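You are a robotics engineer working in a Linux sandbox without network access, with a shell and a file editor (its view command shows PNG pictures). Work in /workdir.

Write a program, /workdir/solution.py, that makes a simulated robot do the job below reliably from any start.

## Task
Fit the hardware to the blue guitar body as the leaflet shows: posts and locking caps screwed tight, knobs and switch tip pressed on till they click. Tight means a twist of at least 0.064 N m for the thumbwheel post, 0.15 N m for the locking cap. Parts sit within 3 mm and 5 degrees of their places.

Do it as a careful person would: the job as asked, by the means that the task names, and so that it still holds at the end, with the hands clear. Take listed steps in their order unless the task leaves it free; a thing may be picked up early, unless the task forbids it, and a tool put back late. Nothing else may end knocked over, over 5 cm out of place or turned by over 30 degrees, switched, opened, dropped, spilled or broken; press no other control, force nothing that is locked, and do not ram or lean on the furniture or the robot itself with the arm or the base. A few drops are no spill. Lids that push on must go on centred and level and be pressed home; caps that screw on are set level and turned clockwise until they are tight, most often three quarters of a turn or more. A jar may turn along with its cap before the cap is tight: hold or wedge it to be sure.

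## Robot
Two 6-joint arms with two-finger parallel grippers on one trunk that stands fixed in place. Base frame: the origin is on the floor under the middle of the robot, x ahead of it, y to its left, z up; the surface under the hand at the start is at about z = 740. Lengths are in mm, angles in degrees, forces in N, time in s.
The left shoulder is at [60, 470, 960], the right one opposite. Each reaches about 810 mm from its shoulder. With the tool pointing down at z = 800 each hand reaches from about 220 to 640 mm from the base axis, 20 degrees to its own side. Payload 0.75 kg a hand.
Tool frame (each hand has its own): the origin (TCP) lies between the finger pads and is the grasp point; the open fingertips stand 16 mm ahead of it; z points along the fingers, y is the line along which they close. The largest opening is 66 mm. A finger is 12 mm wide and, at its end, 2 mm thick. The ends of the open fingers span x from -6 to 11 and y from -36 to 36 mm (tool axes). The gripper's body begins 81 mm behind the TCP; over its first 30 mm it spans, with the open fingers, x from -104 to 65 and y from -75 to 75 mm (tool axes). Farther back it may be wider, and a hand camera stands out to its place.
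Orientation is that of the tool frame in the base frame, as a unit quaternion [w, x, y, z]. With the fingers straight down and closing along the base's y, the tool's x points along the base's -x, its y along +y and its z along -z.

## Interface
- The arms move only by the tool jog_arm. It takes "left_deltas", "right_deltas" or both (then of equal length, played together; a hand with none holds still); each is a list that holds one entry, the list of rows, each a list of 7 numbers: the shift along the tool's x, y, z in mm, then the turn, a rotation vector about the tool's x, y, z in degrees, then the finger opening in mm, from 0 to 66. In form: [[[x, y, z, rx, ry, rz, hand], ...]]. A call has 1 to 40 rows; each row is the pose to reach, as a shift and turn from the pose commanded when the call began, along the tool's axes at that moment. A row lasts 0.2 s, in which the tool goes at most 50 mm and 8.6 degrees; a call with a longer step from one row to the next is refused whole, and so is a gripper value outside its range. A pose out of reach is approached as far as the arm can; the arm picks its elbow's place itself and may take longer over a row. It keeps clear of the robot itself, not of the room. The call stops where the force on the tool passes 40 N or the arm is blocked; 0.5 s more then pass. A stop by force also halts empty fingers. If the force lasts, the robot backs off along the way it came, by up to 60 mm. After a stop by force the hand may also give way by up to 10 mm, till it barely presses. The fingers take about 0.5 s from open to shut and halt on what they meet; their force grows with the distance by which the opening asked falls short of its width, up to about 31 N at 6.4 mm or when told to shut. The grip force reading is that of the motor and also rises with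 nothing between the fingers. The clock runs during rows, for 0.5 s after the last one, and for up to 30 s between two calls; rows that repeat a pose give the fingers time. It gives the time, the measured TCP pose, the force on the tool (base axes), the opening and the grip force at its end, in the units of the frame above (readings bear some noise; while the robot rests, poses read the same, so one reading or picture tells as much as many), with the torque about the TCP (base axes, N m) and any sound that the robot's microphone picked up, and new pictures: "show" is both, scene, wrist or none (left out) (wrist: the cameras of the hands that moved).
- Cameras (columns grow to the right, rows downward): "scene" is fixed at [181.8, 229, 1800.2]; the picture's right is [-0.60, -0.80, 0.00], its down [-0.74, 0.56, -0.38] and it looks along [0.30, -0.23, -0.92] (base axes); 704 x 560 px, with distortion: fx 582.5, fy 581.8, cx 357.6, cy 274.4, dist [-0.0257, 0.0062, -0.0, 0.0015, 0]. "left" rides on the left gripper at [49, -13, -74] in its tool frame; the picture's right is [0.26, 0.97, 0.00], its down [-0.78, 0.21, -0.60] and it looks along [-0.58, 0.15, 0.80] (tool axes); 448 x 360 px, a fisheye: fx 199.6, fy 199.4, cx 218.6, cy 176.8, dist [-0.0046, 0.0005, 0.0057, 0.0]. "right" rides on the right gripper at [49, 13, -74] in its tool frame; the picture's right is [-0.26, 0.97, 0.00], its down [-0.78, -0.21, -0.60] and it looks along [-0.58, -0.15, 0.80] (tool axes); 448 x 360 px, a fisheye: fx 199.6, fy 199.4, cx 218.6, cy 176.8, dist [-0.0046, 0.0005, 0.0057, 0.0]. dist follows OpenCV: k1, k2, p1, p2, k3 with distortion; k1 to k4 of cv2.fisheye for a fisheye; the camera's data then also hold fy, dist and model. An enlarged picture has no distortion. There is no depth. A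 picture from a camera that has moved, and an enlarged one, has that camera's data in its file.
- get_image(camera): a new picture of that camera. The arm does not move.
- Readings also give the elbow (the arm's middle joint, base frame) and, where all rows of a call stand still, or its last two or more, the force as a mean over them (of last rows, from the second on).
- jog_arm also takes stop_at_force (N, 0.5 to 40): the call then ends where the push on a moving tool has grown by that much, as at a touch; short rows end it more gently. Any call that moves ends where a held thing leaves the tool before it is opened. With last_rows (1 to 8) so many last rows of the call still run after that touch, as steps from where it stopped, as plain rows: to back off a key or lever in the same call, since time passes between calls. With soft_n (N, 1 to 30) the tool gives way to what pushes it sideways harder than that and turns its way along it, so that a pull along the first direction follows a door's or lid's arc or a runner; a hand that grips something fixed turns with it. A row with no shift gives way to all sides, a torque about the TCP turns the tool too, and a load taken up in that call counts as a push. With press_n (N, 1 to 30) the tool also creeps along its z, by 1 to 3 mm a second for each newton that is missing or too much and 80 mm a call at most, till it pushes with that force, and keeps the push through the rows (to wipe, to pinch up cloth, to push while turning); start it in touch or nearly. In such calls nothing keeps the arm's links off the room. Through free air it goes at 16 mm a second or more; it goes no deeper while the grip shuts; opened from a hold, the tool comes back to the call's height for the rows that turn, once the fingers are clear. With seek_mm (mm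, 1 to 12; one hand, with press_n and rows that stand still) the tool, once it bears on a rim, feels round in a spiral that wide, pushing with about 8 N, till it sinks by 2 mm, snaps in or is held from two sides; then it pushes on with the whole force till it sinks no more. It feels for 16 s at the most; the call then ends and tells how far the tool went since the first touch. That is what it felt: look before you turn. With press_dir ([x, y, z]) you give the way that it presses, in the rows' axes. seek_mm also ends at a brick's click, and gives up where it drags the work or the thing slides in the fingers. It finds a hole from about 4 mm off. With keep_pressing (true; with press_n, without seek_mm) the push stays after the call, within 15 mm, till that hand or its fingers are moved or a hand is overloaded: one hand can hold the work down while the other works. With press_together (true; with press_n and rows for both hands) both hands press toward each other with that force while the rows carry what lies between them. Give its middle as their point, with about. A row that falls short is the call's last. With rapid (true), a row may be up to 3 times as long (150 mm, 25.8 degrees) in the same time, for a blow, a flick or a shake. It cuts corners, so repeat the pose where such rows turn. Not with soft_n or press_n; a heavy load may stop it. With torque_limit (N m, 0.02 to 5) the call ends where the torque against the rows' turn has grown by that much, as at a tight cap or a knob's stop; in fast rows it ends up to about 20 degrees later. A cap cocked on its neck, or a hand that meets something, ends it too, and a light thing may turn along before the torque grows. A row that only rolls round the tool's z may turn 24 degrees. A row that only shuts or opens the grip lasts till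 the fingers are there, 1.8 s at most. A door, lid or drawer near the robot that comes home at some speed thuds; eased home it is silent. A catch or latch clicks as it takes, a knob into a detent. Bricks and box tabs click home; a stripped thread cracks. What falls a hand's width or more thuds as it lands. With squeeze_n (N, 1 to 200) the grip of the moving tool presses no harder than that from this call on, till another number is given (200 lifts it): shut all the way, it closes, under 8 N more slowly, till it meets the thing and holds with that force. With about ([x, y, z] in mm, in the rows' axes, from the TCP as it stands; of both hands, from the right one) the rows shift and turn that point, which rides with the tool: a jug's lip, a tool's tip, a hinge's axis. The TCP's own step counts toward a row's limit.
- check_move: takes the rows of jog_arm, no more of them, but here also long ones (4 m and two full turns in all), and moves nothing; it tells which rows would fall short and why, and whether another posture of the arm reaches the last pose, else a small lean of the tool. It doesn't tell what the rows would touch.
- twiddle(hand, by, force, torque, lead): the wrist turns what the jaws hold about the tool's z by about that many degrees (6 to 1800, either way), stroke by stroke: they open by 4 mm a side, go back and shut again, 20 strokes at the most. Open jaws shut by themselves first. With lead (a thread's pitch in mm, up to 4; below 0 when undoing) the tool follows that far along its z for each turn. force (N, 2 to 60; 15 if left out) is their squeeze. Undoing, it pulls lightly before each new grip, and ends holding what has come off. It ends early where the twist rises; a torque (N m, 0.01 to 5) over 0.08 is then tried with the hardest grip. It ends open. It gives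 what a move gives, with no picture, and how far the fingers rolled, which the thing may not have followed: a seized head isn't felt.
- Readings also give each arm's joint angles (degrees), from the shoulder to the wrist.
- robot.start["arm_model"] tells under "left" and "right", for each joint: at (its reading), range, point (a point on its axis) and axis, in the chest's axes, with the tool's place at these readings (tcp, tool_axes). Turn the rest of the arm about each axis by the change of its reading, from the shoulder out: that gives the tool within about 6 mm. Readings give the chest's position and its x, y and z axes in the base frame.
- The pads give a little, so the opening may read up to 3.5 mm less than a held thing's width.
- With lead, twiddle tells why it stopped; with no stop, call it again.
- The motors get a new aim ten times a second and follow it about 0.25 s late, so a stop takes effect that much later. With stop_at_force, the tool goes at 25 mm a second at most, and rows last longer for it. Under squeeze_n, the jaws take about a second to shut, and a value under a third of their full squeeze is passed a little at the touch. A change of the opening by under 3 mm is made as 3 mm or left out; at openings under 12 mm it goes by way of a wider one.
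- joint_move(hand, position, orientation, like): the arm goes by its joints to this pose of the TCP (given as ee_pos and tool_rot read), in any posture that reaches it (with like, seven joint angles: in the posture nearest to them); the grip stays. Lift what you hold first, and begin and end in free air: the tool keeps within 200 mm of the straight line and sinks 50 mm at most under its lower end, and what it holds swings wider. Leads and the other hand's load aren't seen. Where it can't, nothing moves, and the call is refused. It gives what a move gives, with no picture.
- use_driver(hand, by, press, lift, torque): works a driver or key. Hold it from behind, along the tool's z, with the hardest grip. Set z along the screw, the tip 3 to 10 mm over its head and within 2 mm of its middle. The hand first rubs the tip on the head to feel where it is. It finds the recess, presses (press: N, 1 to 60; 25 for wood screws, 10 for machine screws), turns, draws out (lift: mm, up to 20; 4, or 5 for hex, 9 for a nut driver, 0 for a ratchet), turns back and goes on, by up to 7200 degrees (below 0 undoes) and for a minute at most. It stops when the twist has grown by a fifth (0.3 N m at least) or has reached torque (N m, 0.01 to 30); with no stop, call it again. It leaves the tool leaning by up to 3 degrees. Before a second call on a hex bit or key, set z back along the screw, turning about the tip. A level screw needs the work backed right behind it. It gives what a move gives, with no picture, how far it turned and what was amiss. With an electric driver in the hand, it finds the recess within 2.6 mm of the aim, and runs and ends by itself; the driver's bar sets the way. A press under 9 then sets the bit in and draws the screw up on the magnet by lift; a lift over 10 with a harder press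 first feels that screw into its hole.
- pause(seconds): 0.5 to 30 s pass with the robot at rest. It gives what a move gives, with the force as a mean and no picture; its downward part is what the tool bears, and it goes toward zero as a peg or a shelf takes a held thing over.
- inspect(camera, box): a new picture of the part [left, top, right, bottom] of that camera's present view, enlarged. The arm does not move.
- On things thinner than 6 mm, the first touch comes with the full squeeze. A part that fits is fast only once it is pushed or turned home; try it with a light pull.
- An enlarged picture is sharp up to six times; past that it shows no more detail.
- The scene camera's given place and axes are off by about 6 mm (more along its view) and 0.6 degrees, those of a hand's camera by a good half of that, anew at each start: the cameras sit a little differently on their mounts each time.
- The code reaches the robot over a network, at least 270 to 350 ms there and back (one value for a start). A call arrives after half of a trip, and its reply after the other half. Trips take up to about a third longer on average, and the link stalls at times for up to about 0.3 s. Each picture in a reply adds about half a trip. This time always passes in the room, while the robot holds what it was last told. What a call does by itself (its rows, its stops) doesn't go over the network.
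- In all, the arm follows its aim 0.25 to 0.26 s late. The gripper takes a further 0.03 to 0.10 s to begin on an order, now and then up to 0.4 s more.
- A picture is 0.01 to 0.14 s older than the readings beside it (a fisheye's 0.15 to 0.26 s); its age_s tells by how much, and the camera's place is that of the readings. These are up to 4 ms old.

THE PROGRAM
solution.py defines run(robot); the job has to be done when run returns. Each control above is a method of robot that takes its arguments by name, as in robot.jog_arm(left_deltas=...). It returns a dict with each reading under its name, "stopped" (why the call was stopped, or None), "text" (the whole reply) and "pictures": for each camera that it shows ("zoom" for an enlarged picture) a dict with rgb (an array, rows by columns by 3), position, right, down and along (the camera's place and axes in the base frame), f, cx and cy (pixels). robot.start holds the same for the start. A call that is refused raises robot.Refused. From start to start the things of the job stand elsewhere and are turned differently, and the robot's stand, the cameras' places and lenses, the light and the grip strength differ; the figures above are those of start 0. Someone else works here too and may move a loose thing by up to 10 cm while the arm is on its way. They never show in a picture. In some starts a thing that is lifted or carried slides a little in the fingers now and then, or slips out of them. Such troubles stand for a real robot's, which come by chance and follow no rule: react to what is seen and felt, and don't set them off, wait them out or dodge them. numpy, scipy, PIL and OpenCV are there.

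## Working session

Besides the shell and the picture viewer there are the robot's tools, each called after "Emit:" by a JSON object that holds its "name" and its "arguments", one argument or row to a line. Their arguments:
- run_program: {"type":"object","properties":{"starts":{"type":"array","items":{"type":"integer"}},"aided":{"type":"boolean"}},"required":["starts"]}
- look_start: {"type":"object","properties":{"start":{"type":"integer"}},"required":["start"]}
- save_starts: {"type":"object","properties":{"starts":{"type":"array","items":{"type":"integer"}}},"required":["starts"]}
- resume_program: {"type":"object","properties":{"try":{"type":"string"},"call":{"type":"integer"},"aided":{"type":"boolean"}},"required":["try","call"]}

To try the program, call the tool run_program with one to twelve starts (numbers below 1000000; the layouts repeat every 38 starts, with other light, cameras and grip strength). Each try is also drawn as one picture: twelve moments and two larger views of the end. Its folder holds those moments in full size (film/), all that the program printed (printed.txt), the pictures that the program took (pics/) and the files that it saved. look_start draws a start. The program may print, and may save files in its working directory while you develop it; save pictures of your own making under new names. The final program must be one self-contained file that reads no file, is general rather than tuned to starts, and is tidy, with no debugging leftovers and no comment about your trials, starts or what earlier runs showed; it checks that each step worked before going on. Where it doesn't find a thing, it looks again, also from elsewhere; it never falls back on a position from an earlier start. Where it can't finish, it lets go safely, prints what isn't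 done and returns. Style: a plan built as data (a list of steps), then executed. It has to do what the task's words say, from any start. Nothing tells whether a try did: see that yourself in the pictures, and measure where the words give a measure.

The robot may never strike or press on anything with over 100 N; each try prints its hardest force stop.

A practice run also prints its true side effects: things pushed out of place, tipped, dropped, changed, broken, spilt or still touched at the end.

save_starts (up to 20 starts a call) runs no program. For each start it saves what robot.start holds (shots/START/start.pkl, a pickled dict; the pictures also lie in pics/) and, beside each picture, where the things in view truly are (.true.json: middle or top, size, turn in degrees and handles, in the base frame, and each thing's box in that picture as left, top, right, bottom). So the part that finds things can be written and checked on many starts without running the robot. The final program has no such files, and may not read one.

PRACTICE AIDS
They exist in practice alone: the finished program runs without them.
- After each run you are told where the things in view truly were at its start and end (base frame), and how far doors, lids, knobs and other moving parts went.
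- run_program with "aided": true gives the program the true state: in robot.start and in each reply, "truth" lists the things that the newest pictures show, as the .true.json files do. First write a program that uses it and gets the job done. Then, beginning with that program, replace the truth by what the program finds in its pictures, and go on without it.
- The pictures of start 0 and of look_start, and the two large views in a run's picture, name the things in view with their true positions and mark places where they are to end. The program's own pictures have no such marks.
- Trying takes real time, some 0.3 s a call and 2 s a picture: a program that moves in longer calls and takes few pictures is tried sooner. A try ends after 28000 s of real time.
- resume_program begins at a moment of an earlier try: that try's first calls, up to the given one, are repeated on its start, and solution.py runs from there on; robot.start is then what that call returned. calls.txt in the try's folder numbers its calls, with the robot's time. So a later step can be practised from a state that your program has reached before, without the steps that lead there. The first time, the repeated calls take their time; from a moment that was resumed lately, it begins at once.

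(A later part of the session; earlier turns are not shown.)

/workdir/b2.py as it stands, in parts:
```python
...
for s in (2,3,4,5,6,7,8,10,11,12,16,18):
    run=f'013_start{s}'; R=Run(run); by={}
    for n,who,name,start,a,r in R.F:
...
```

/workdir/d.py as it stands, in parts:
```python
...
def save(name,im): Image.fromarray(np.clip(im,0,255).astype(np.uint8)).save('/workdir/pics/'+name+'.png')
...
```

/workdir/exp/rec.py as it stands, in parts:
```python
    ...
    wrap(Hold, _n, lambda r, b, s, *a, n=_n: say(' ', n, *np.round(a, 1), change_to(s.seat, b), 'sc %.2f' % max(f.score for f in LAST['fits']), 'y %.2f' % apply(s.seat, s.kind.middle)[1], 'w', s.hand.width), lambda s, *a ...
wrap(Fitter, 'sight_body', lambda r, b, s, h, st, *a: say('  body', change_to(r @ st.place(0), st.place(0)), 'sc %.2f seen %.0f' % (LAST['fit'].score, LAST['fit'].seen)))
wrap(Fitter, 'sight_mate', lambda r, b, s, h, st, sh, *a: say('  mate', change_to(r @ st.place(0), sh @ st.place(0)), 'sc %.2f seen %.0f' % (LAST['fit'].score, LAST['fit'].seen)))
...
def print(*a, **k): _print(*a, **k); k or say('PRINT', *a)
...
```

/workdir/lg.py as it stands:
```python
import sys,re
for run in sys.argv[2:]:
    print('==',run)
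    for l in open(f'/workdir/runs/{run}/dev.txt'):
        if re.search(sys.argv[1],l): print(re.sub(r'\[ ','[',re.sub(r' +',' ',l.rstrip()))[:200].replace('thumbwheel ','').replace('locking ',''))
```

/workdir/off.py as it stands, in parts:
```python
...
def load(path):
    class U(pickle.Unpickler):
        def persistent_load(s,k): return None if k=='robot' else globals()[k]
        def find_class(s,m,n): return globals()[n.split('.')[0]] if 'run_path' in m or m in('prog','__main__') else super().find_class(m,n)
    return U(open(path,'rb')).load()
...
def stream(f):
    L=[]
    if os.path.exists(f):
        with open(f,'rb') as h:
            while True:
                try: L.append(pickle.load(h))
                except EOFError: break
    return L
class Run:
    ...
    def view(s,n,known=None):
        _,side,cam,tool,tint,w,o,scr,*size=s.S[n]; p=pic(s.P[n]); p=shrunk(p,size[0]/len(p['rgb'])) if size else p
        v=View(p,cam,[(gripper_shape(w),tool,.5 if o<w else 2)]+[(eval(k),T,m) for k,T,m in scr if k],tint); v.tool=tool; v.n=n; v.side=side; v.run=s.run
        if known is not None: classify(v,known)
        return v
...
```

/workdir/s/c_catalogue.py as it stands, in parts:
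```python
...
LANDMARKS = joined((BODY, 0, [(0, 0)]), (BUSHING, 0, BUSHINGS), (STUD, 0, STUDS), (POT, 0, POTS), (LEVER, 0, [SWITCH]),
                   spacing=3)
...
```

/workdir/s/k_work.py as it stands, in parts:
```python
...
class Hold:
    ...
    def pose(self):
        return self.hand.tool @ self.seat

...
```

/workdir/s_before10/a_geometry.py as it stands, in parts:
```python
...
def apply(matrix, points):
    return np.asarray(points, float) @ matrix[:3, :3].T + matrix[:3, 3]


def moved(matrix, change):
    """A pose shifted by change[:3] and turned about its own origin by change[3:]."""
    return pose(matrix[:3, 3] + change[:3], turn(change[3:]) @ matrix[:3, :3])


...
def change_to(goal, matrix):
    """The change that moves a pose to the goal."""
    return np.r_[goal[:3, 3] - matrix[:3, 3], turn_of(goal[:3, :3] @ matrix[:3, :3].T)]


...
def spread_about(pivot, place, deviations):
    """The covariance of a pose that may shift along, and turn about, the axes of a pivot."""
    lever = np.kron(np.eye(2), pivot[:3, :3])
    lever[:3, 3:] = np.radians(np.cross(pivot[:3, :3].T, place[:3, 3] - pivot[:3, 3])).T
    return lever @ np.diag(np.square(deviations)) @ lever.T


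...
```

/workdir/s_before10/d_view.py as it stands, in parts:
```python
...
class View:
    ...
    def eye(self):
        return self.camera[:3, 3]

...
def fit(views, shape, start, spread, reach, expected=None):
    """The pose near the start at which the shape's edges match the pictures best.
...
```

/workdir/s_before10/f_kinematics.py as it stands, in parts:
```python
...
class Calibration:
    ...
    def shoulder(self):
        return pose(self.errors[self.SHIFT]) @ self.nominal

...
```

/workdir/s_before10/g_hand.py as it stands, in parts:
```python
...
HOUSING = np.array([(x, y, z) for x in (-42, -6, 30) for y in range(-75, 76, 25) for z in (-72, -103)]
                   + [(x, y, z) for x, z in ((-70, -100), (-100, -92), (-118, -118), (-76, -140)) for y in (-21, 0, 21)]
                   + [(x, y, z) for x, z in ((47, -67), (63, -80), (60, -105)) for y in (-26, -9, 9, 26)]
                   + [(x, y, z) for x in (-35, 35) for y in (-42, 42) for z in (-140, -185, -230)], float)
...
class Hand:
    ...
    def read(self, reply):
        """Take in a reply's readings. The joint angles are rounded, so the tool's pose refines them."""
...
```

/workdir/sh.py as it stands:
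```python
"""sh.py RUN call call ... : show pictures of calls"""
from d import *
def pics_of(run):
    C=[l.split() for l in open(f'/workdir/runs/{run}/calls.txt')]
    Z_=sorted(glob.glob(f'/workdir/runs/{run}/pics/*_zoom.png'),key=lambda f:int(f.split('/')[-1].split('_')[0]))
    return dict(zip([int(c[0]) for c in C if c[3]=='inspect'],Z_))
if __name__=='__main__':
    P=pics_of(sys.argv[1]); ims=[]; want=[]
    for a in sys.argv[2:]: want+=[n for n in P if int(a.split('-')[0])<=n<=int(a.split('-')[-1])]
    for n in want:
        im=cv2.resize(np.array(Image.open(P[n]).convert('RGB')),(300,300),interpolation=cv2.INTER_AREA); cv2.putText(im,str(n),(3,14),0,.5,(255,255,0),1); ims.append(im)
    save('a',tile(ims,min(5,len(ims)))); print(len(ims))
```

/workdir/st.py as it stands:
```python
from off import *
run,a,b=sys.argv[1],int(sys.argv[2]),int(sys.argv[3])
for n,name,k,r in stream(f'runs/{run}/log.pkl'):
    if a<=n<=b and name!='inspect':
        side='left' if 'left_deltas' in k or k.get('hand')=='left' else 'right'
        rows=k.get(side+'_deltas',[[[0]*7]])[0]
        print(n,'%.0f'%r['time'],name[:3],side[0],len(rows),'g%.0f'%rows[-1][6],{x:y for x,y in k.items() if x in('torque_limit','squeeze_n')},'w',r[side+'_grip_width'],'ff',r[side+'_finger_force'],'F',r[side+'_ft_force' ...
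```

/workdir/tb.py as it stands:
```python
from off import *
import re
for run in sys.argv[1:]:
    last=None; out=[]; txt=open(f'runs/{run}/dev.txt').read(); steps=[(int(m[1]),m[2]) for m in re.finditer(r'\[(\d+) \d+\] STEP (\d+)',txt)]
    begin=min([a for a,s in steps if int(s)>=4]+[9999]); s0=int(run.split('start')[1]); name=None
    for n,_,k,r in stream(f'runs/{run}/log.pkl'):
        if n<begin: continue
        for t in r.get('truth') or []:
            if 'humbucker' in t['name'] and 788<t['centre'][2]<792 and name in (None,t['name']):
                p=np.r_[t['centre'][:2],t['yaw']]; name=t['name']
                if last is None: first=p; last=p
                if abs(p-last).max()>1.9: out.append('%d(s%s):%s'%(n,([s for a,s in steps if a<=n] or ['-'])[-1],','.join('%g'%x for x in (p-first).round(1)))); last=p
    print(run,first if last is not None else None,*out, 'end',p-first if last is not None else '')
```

```bash
cd /workdir && cat > b3.py <<'EOF'
from off import *
for s in (6,7,8,10,12,18,4):
    run=f'013_start{s}'; f=load(sorted(glob.glob(f'runs/{run}/state_*.pkl'))[0]); prev=-9; out=[]; ok=0
    for n,name,k,r in stream(f'runs/{run}/log.pkl'):
        if name!='jog_arm': continue
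        st=r.get('stopped') or ''; side='left' if 'left_deltas' in k else 'right'; h=next(h for h in f.hands if h.side==side); h.read({**r,'pictures':{}}); P=apply(h.tool,HOUSING)
        if 'blocked' in st or 'passed its limit' in st:
            if n-prev>3: out.append('%d %s y%.0f x%.0f z%.0f'%(n,side[0],P[:,1].min(),*P[P[:,1].argmin(),[0,2]]))
            prev=n
        elif n-prev>3: ok=min(ok,P[:,1].min())
    print(run,'shoulder',f.hands[1].model.shoulder[:3,3].round(),'free min %.0f'%ok,out)
EOF
python3 b3.py; cat > b4.py <<'EOF'
from off import *
for s in (7,12,3,16,5):
    run=f'013_start{s}'; R=Run(run); drift=np.eye(4); out=[]; sc=[]; D=[]
    for n,who,name,start,a,r in R.F:
        if who!='sight_body' or n not in R.P: continue
        v=R.view(n)
        def match(slide,reach): return fit([v],LANDMARKS,drift,spread_about(pose(v.eye),drift,[1,1,1,.2,.2,.2])+np.diag([slide,slide,0,0,0,slide/3])**2,reach)
        f=match(1,9); w=''
        if f.score<.65:
            g=match(10,36)
            if g.score>f.score+.05: f=g; w='W'
        c=change_to(f.pose,drift)
        if f.score>.55: drift=moved(drift,c*[1,1,0,0,0,1]*(1 if w else .5))
        sc.append((r[1],f.score)); D.append(change_to(f.pose@pose((0,44,0)),r[0]@pose((0,44,0))))
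        if w or f.score<.6: out.append('%d:%.2f>%.2f%s%s'%(n,r[1],f.score,w,change_to(drift,np.eye(4))[[0,1,5]].round(1)))
    sc=np.array(sc); print(run,len(sc),'mean',sc.mean(0),'p10',np.percentile(sc,10,axis=0),'diff',np.abs(D).mean(0),'end',change_to(drift,np.eye(4)),*out[:14])
EOF
python3 b4.py; python3 tb.py 013_start{7,12,3,16,5}
```

```text
013_start6 shoulder [-477. -317.  166.] free min -681 ['255 r y-650 x-104 z124', '665 r y-657 x35 z251']
013_start7 shoulder [-434. -464.  165.] free min -658 ['1953 r y-650 x43 z219']
013_start8 shoulder [-383. -361.  167.] free min -645 ['499 r y-648 x6 z204']
013_start10 shoulder [-434. -414.  166.] free min -610 ['269 r y-649 x32 z203', '687 r y-662 x65 z229']
013_start12 shoulder [-482. -465.  167.] free min -656 ['381 l y-41 x-107 z97', '1284 r y-661 x23 z263', '1374 r y-653 x-13 z242']
013_start18 shoulder [-387. -461.  166.] free min -671 ['275 r y-649 x1 z207', '360 r y-650 x27 z128']
013_start4 shoulder [-484. -463.  166.] free min -607 []
013_start7 38 mean [0.46 0.77] p10 [0.05 0.7 ] diff [4.39 3.04 0.6  0.16 0.23 1.44] end [-6.79  7.08  0.    0.    0.    2.73] 333:0.43>0.74W[-6.4  4.8  2.8]
013_start12 53 mean [0.55 0.7 ] p10 [0.13 0.47] diff [3.85 3.52 0.61 0.13 0.27 0.86] end [ 17.82 -17.29   0.     0.     0.     0.71] 384:0.52>0.70W[-4.7  3.   1.9] 988:0.68>0.68W[2.8 0.3 1. ] 1104:0.39>0.52[2.5 2.8 1. ] 1191:0.13>0.13[0.6 2.6 1.7] 1194:0.36>0.38[0.6 2.6 1.7] 1197:0.13>0.22W[0.6 2.6 1.7] 1395:0.09>0.07[0.6 2.6 1.7] 1406:0.24>0.22[0.6 2.6 1.7] 1409:0.14>0.72W[ 18.  -16.1   0.8] 1416:0.19>0.56[ 18.  -16.7   0.7] 1419:0.14>0.51[ 18.  -16.7   0.7] 1422:0.07>0.50[ 18.  -16.7   0.7] 1463:0.09>0.56[ 17.8 -17.3   0.7] 1571:0.09>0.49[ 17.8 -17.3   0.7]
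013_start3 59 mean [0.77 0.82] p10 [0.61 0.75] diff [0.59 0.62 0.22 0.17 0.08 0.33] end [-0.04 -2.02  0.    0.    0.    0.3 ]
013_start16 53 mean [0.83 0.84] p10 [0.73 0.74] diff [0.18 0.27 0.09 0.05 0.06 0.09] end [-4.28  3.48  0.    0.    0.    0.82]
013_start5 51 mean [0.85 0.85] p10 [0.75 0.75] diff [0.03 0.03 0.02 0.01 0.02 0.02] end [-0.51 -0.12  0.    0.    0.    0.15]
013_start7 [491.  -5. -90.] 309(s4):-2,1,1 322(s4):-3,3,2 400(s4):-5,4,2 578(s4):-6,6,2 end [-6.  6.  2.]
013_start12 [543.  -7.  90.] 285(s4):-2,1,1 382(s5):-4,3,2 967(s14):-8,6,4 971(s14):-1,3,2 972(s14):1,1,1 1033(s14):0,3,2 1182(s15):-3,6,2 1183(s15):10,-8,1 1184(s15):11,-10,1 1186(s15):13,-11,1 1189(s15):16,-15,1 end [ 16. -15.   1.]
013_start3 [ 493. -156.  -90.] 517(s5):-5,-4,2 519(s5):-3,-3,1 988(s14):-1,-2,1 end [-1. -1.  1.]
013_start16 [492.  -7. -90.] 837(s15):-3,3,1 end [-3.  4.  1.]
013_start5 [491.  -5. -90.] end [0. 0. 0.]
```

```bash
cd /workdir && python3 lg.py "plan|PRINT|again|found|settle.*4 calls" 013_start8 | sed -n '/^\[3[2-7][0-9] /p' | head -24; python3 lg.py "plan|PRINT|again|found|measure" 013_start18 | sed -n '/^\[\(43[0-9]\|4[4-6][0-9]\|59[0-9]\|6[0-5][0-9]\) /p' | head -50; python3 lg.py "plan|PRINT|again|found" 013_start4 | sed -n '/^\[\(60[0-9]\|61[0-9]\|70[0-9]\|71[0-9]\|7[89][0-9]\|80[0-9]\) /p' | head -30
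```

```text
[334 812] found post [244.9 -206.2 -42.1] t90 h126 sc0.67
[335 812] plan post [244.9 -206.2 -42.1] t90 h126 sc0.67 right final lean 45 -45 tips [-3.54 0. 12.09] open 40.0
[337 822] again post [244.5 -205.7 -42.2] t91 h124 sc0.61 [-0.42 0.5 -0.1 ]
[343 834] settle [-0.42 -0.37 1.11] -> [0.38 0.51 1.1 ] [0.26 -0.02 -0. ] 4 calls
[345 839] PRINT post at (-43, 44): the fingers did not get hold of it; looking again
[348 842] found post [283. -202.9 -42. ] t47 h-64 sc0.64
[348 842] PRINT post at (-43, 44): no grasp takes the post to its place; looking again
[351 848] found post [282.2 -204.9 -42.2] t47 h-60 sc0.69
[351 848] PRINT post at (-43, 44): no grasp takes the post to its place; looking again
[361 868] found post [282.3 -204.1 -42.1] t47 h-62 sc0.65
[362 868] PRINT post at (-43, 44): no grasp takes the post to its place; looking again
[365 875] found post [282.4 -204.6 -42.2] t47 h-60 sc0.69
[365 875] PRINT post at (-43, 44): no grasp takes the post to its place; looking again
[370 890] found post [283.2 -202.4 -42. ] t47 h-60 sc0.66
[371 890] PRINT post at (-43, 44): no grasp takes the post to its place; looking again
[374 894] found post [283. -202.5 -42. ] t47 h-61 sc0.68
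[375 894] PRINT post at (-43, 44): no grasp takes the post to its place; looking again
[433 926] PRINT FAILED 1 no cream pickup is to be seen
[433 926] PRINT post at (43, 44): no grasp takes the post to its place; looking again
[438 935] found post [3.1 -304.8 -32.8] t90 h90 sc0.69
[438 935] plan post [-208.5 -35.1 -42.2] t47 h67 sc0.45 left final lean 25 -23 tips [1.15 0. 10.03] open 40.0
[441 947] PRINT post at (43, 44): it is not where it was; looking again
[446 955] PRINT post at (43, 44): no grasp takes the post to its place; looking again
[451 967] found post [4.4 -304.8 -33. ] t90 h91 sc0.63
[451 967] plan post [65.6 -350. -32.9] t90 h-139 sc0.69 right final lean 45 -45 tips [3.54 0. 12.09] open 28.0
[453 976] again post [62.6 -347.9 -33.2] t90 h-140 sc0.65 [-2.93 2.02 -0.35]
[458 983] measure [0.41 -0.07 0.39 -1.55 0.69 0.65] sc 0.56 y 0.28 w 20.6
[460 990] measure [-0.45 -0.23 0.74 0.84 -0.12 -0.43] sc 0.67 y 0.12 w 20.6
[468 1002] measure_on 0.3 [-0.34 -0.07 0.53 -0.49 -0.24 0.45] sc 0.69 y 0.03 w 20.6
[591 1176] PRINT post at (43, 44): it does not go in; setting it aside
[596 1188] again post [-120.6 -370. -33.2] t47 h31 sc0.72 [-5.1 -3.48 1.72]
[596 1188] plan post [-120.6 -370. -33.2] t47 h31 sc0.72 right final lean -17 30 tips [3.23 0. 11.2 ] open 28.0
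[598 1192] again post [-120.6 -369.6 -33.2] t47 h32 sc0.73 [0. 0.38 -0. ]
[603 1199] measure [-0.54 -0.19 2.5 -0.34 -1.61 -0.69] sc 0.66 y 0.32 w 20.6
[604 1202] STOPPED stopped in row 6 (right hand): the held thing left the tool; the commanded pose is now the measured one
[605 1204] PRINT post at (43, 44): it slipped out of the fingers; looking again
[618 1218] PRINT post at (43, 44): no grasp takes the post to its place; looking again
[624 1228] found post [1.5 -309.3 -33.2] t90 h-89 sc0.59
[625 1228] PRINT post at (43, 44): no grasp takes the post to its place; looking again
[628 1235] found post [1.5 -306.6 -32.9] t90 h-87 sc0.47
[628 1235] PRINT post at (43, 44): no grasp takes the post to its place; looking again
[636 1250] found post [2.7 -304.4 -32.8] t90 h92 sc0.61
[638 1250] found post [-36.3 -191.2 -32.6] t89 h7 sc0.51
[638 1250] PRINT post at (43, 44): no grasp takes the post to its place; looking again
[643 1268] plan post [-36.3 -191.2 -32.6] t89 h7 sc0.51 right via post [38. -374. -33.] t90 h-60 sc0.51 lean 16 15 tips [-1.97 0. 11.26] open 28.0
[646 1278] PRINT post at (43, 44): it is not where it was; looking again
[649 1283] found post [-34.5 -192.4 -33. ] t90 h4 sc0.49
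[650 1283] found post [4.5 -304.8 -32.8] t87 h90 sc0.59
[651 1283] PRINT FAILED 4 10 attempts were not enough
[651 1283] plan post [-34.5 -192.4 -33. ] t90 h4 sc0.49 right via post [38. -374. -33.] t90 h-60 sc0.49 lean 15 15 tips [2.9 0. 13.58] open 40.0
[653 1292] PRINT post at (-43, 44): it is not where it was; looking again
[606 1454] plan cap [179.4 -219.1 -42.8] t86 h-91 sc0.57 right via cap [-82. -246. -33.9] t90 h-150 sc0.57 lean 38 38 tips [2.41 -0.67 5.95] open 29.9
[609 1464] again cap [167.6 -222. -33.6] t87 h-93 sc0.33 [-11.79 -2.84 9.19]
[613 1472] PRINT cap at (43, 92): the fingers did not get hold of it; looking again
[618 1480] plan cap [-184.2 -393.3 -42.9] t90 h-178 sc0.74 right via cap [-138. -78. -33.9] t90 h150 sc0.74 lean -0 0 tips [-5. 0. 5.25] open 26.0
[714 1748] PRINT cap at (43, 92): the fingers did not get hold of it; looking again
[780 1873] found cap [-15.1 -294.4 -19.9] t90 h-1 sc0.54
[780 1873] plan cap [-15.1 -294.4 -19.9] t90 h-1 sc0.54 right via cap [-98. -294. -33.9] t90 h-30 sc0.54 lean -0 0 tips [-5. 0. 5.25] open 26.0
[783 1886] PRINT cap at (-43, 92): it is not where it was; looking again
[793 1897] PRINT cap at (-43, 92): no grasp takes the cap to its place; looking again
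[796 1903] found cap [178.9 -219.8 -47.1] t1 h0 sc0.62
[797 1903] plan cap [178.9 -219.8 -47.1] t1 h0 sc0.62 right final lean 39 38 tips [-1.59 0. 6.47] open 38.0
[799 1913] again cap [180. -218.5 -47. ] t0 h1 sc0.45 [1.15 1.29 0.1 ]
[804 1921] PRINT cap at (-43, 92): it cannot be put on as it is held; setting it aside
[809 1933] again cap [-99.5 -296.5 -38. ] t0 h-75 sc0.80 [0.45 -1.67 0.51]
[809 1933] plan cap [-99.5 -296.5 -38. ] t0 h-75 sc0.80 right final lean -45 -45 tips [2.47 0. 5.6 ] open 26.0
```

```bash
cd /workdir && python3 sh.py 013_start8 334-352 && cp pics/a.png pics/a1.png && python3 sh.py 013_start18 438 441 451 624 636 638 646 649 650 653 && cp pics/a.png pics/a2.png && python3 sh.py 013_start4 606-616 780-783 796-799 && python3 -c "
from d import *
L=[np.array(Image.open(f'pics/{n}.png')) for n in ('a1','a2','a')]
save('a',np.vstack([np.pad(i,((0,0),(0,1500-i.shape[1]),(0,0))) for i in L]))"; python3 st.py 013_start8 335 346 | cut -c1-200
```

```text
7
10
9
336 822 jog r 28 g40 {} w 40.3 ff 0.0 F [0.4, 0.1, -0.1] T [0.0, 0.04, -0.02] p [681.1, -312.1, 789.3] 
338 825 jog r 5 g40 {} w 40.3 ff 0.0 F [3.9, 1.4, -0.6] T [0.02, 0.01, 0.0] p [680.8, -312.4, 773.8] 
339 828 jog r 6 g40 {} w 40.3 ff 0.0 F [-1.2, -0.1, 0.3] T [-0.09, 0.04, -0.05] p [680.1, -312.6, 760.6] 
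340 829 jog r 4 g40 {} w 40.3 ff 0.1 F [-0.6, -0.5, -0.9] T [0.04, -0.03, 0.09] p [681.1, -312.0, 761.1] 
341 831 jog r 4 g40 {} w 40.3 ff 0.1 F [-3.2, -1.6, 0.4] T [0.01, -0.08, 0.1] p [680.4, -312.3, 760.4] 
342 832 jog r 4 g40 {} w 40.3 ff 0.0 F [0.3, 0.2, -0.8] T [-0.06, 0.03, -0.02] p [680.7, -311.6, 760.4] 
343 834 jog r 4 g40 {} w 40.3 ff 0.1 F [-3.9, -3.0, 0.5] T [0.06, -0.05, 0.11] p [680.8, -311.8, 760.6] 
344 836 jog r 1 g0 {'squeeze_n': 200} w 0.0 ff 23.1 F [-3.8, -2.5, 0.1] T [0.04, -0.06, 0.05] p [681.2, -311.9, 761.4] 
345 839 jog r 7 g7 {} w 6.0 ff 0.1 F [-1.5, -1.7, -0.6] T [0.02, -0.04, 0.11] p [680.0, -312.5, 783.3] 
346 842 jog r 9 g66 {} w 66.0 ff 0.0 F [-5.2, -2.6, -1.1] T [0.05, -0.06, 0.0] p [642.1, -304.8, 913.7] 
```

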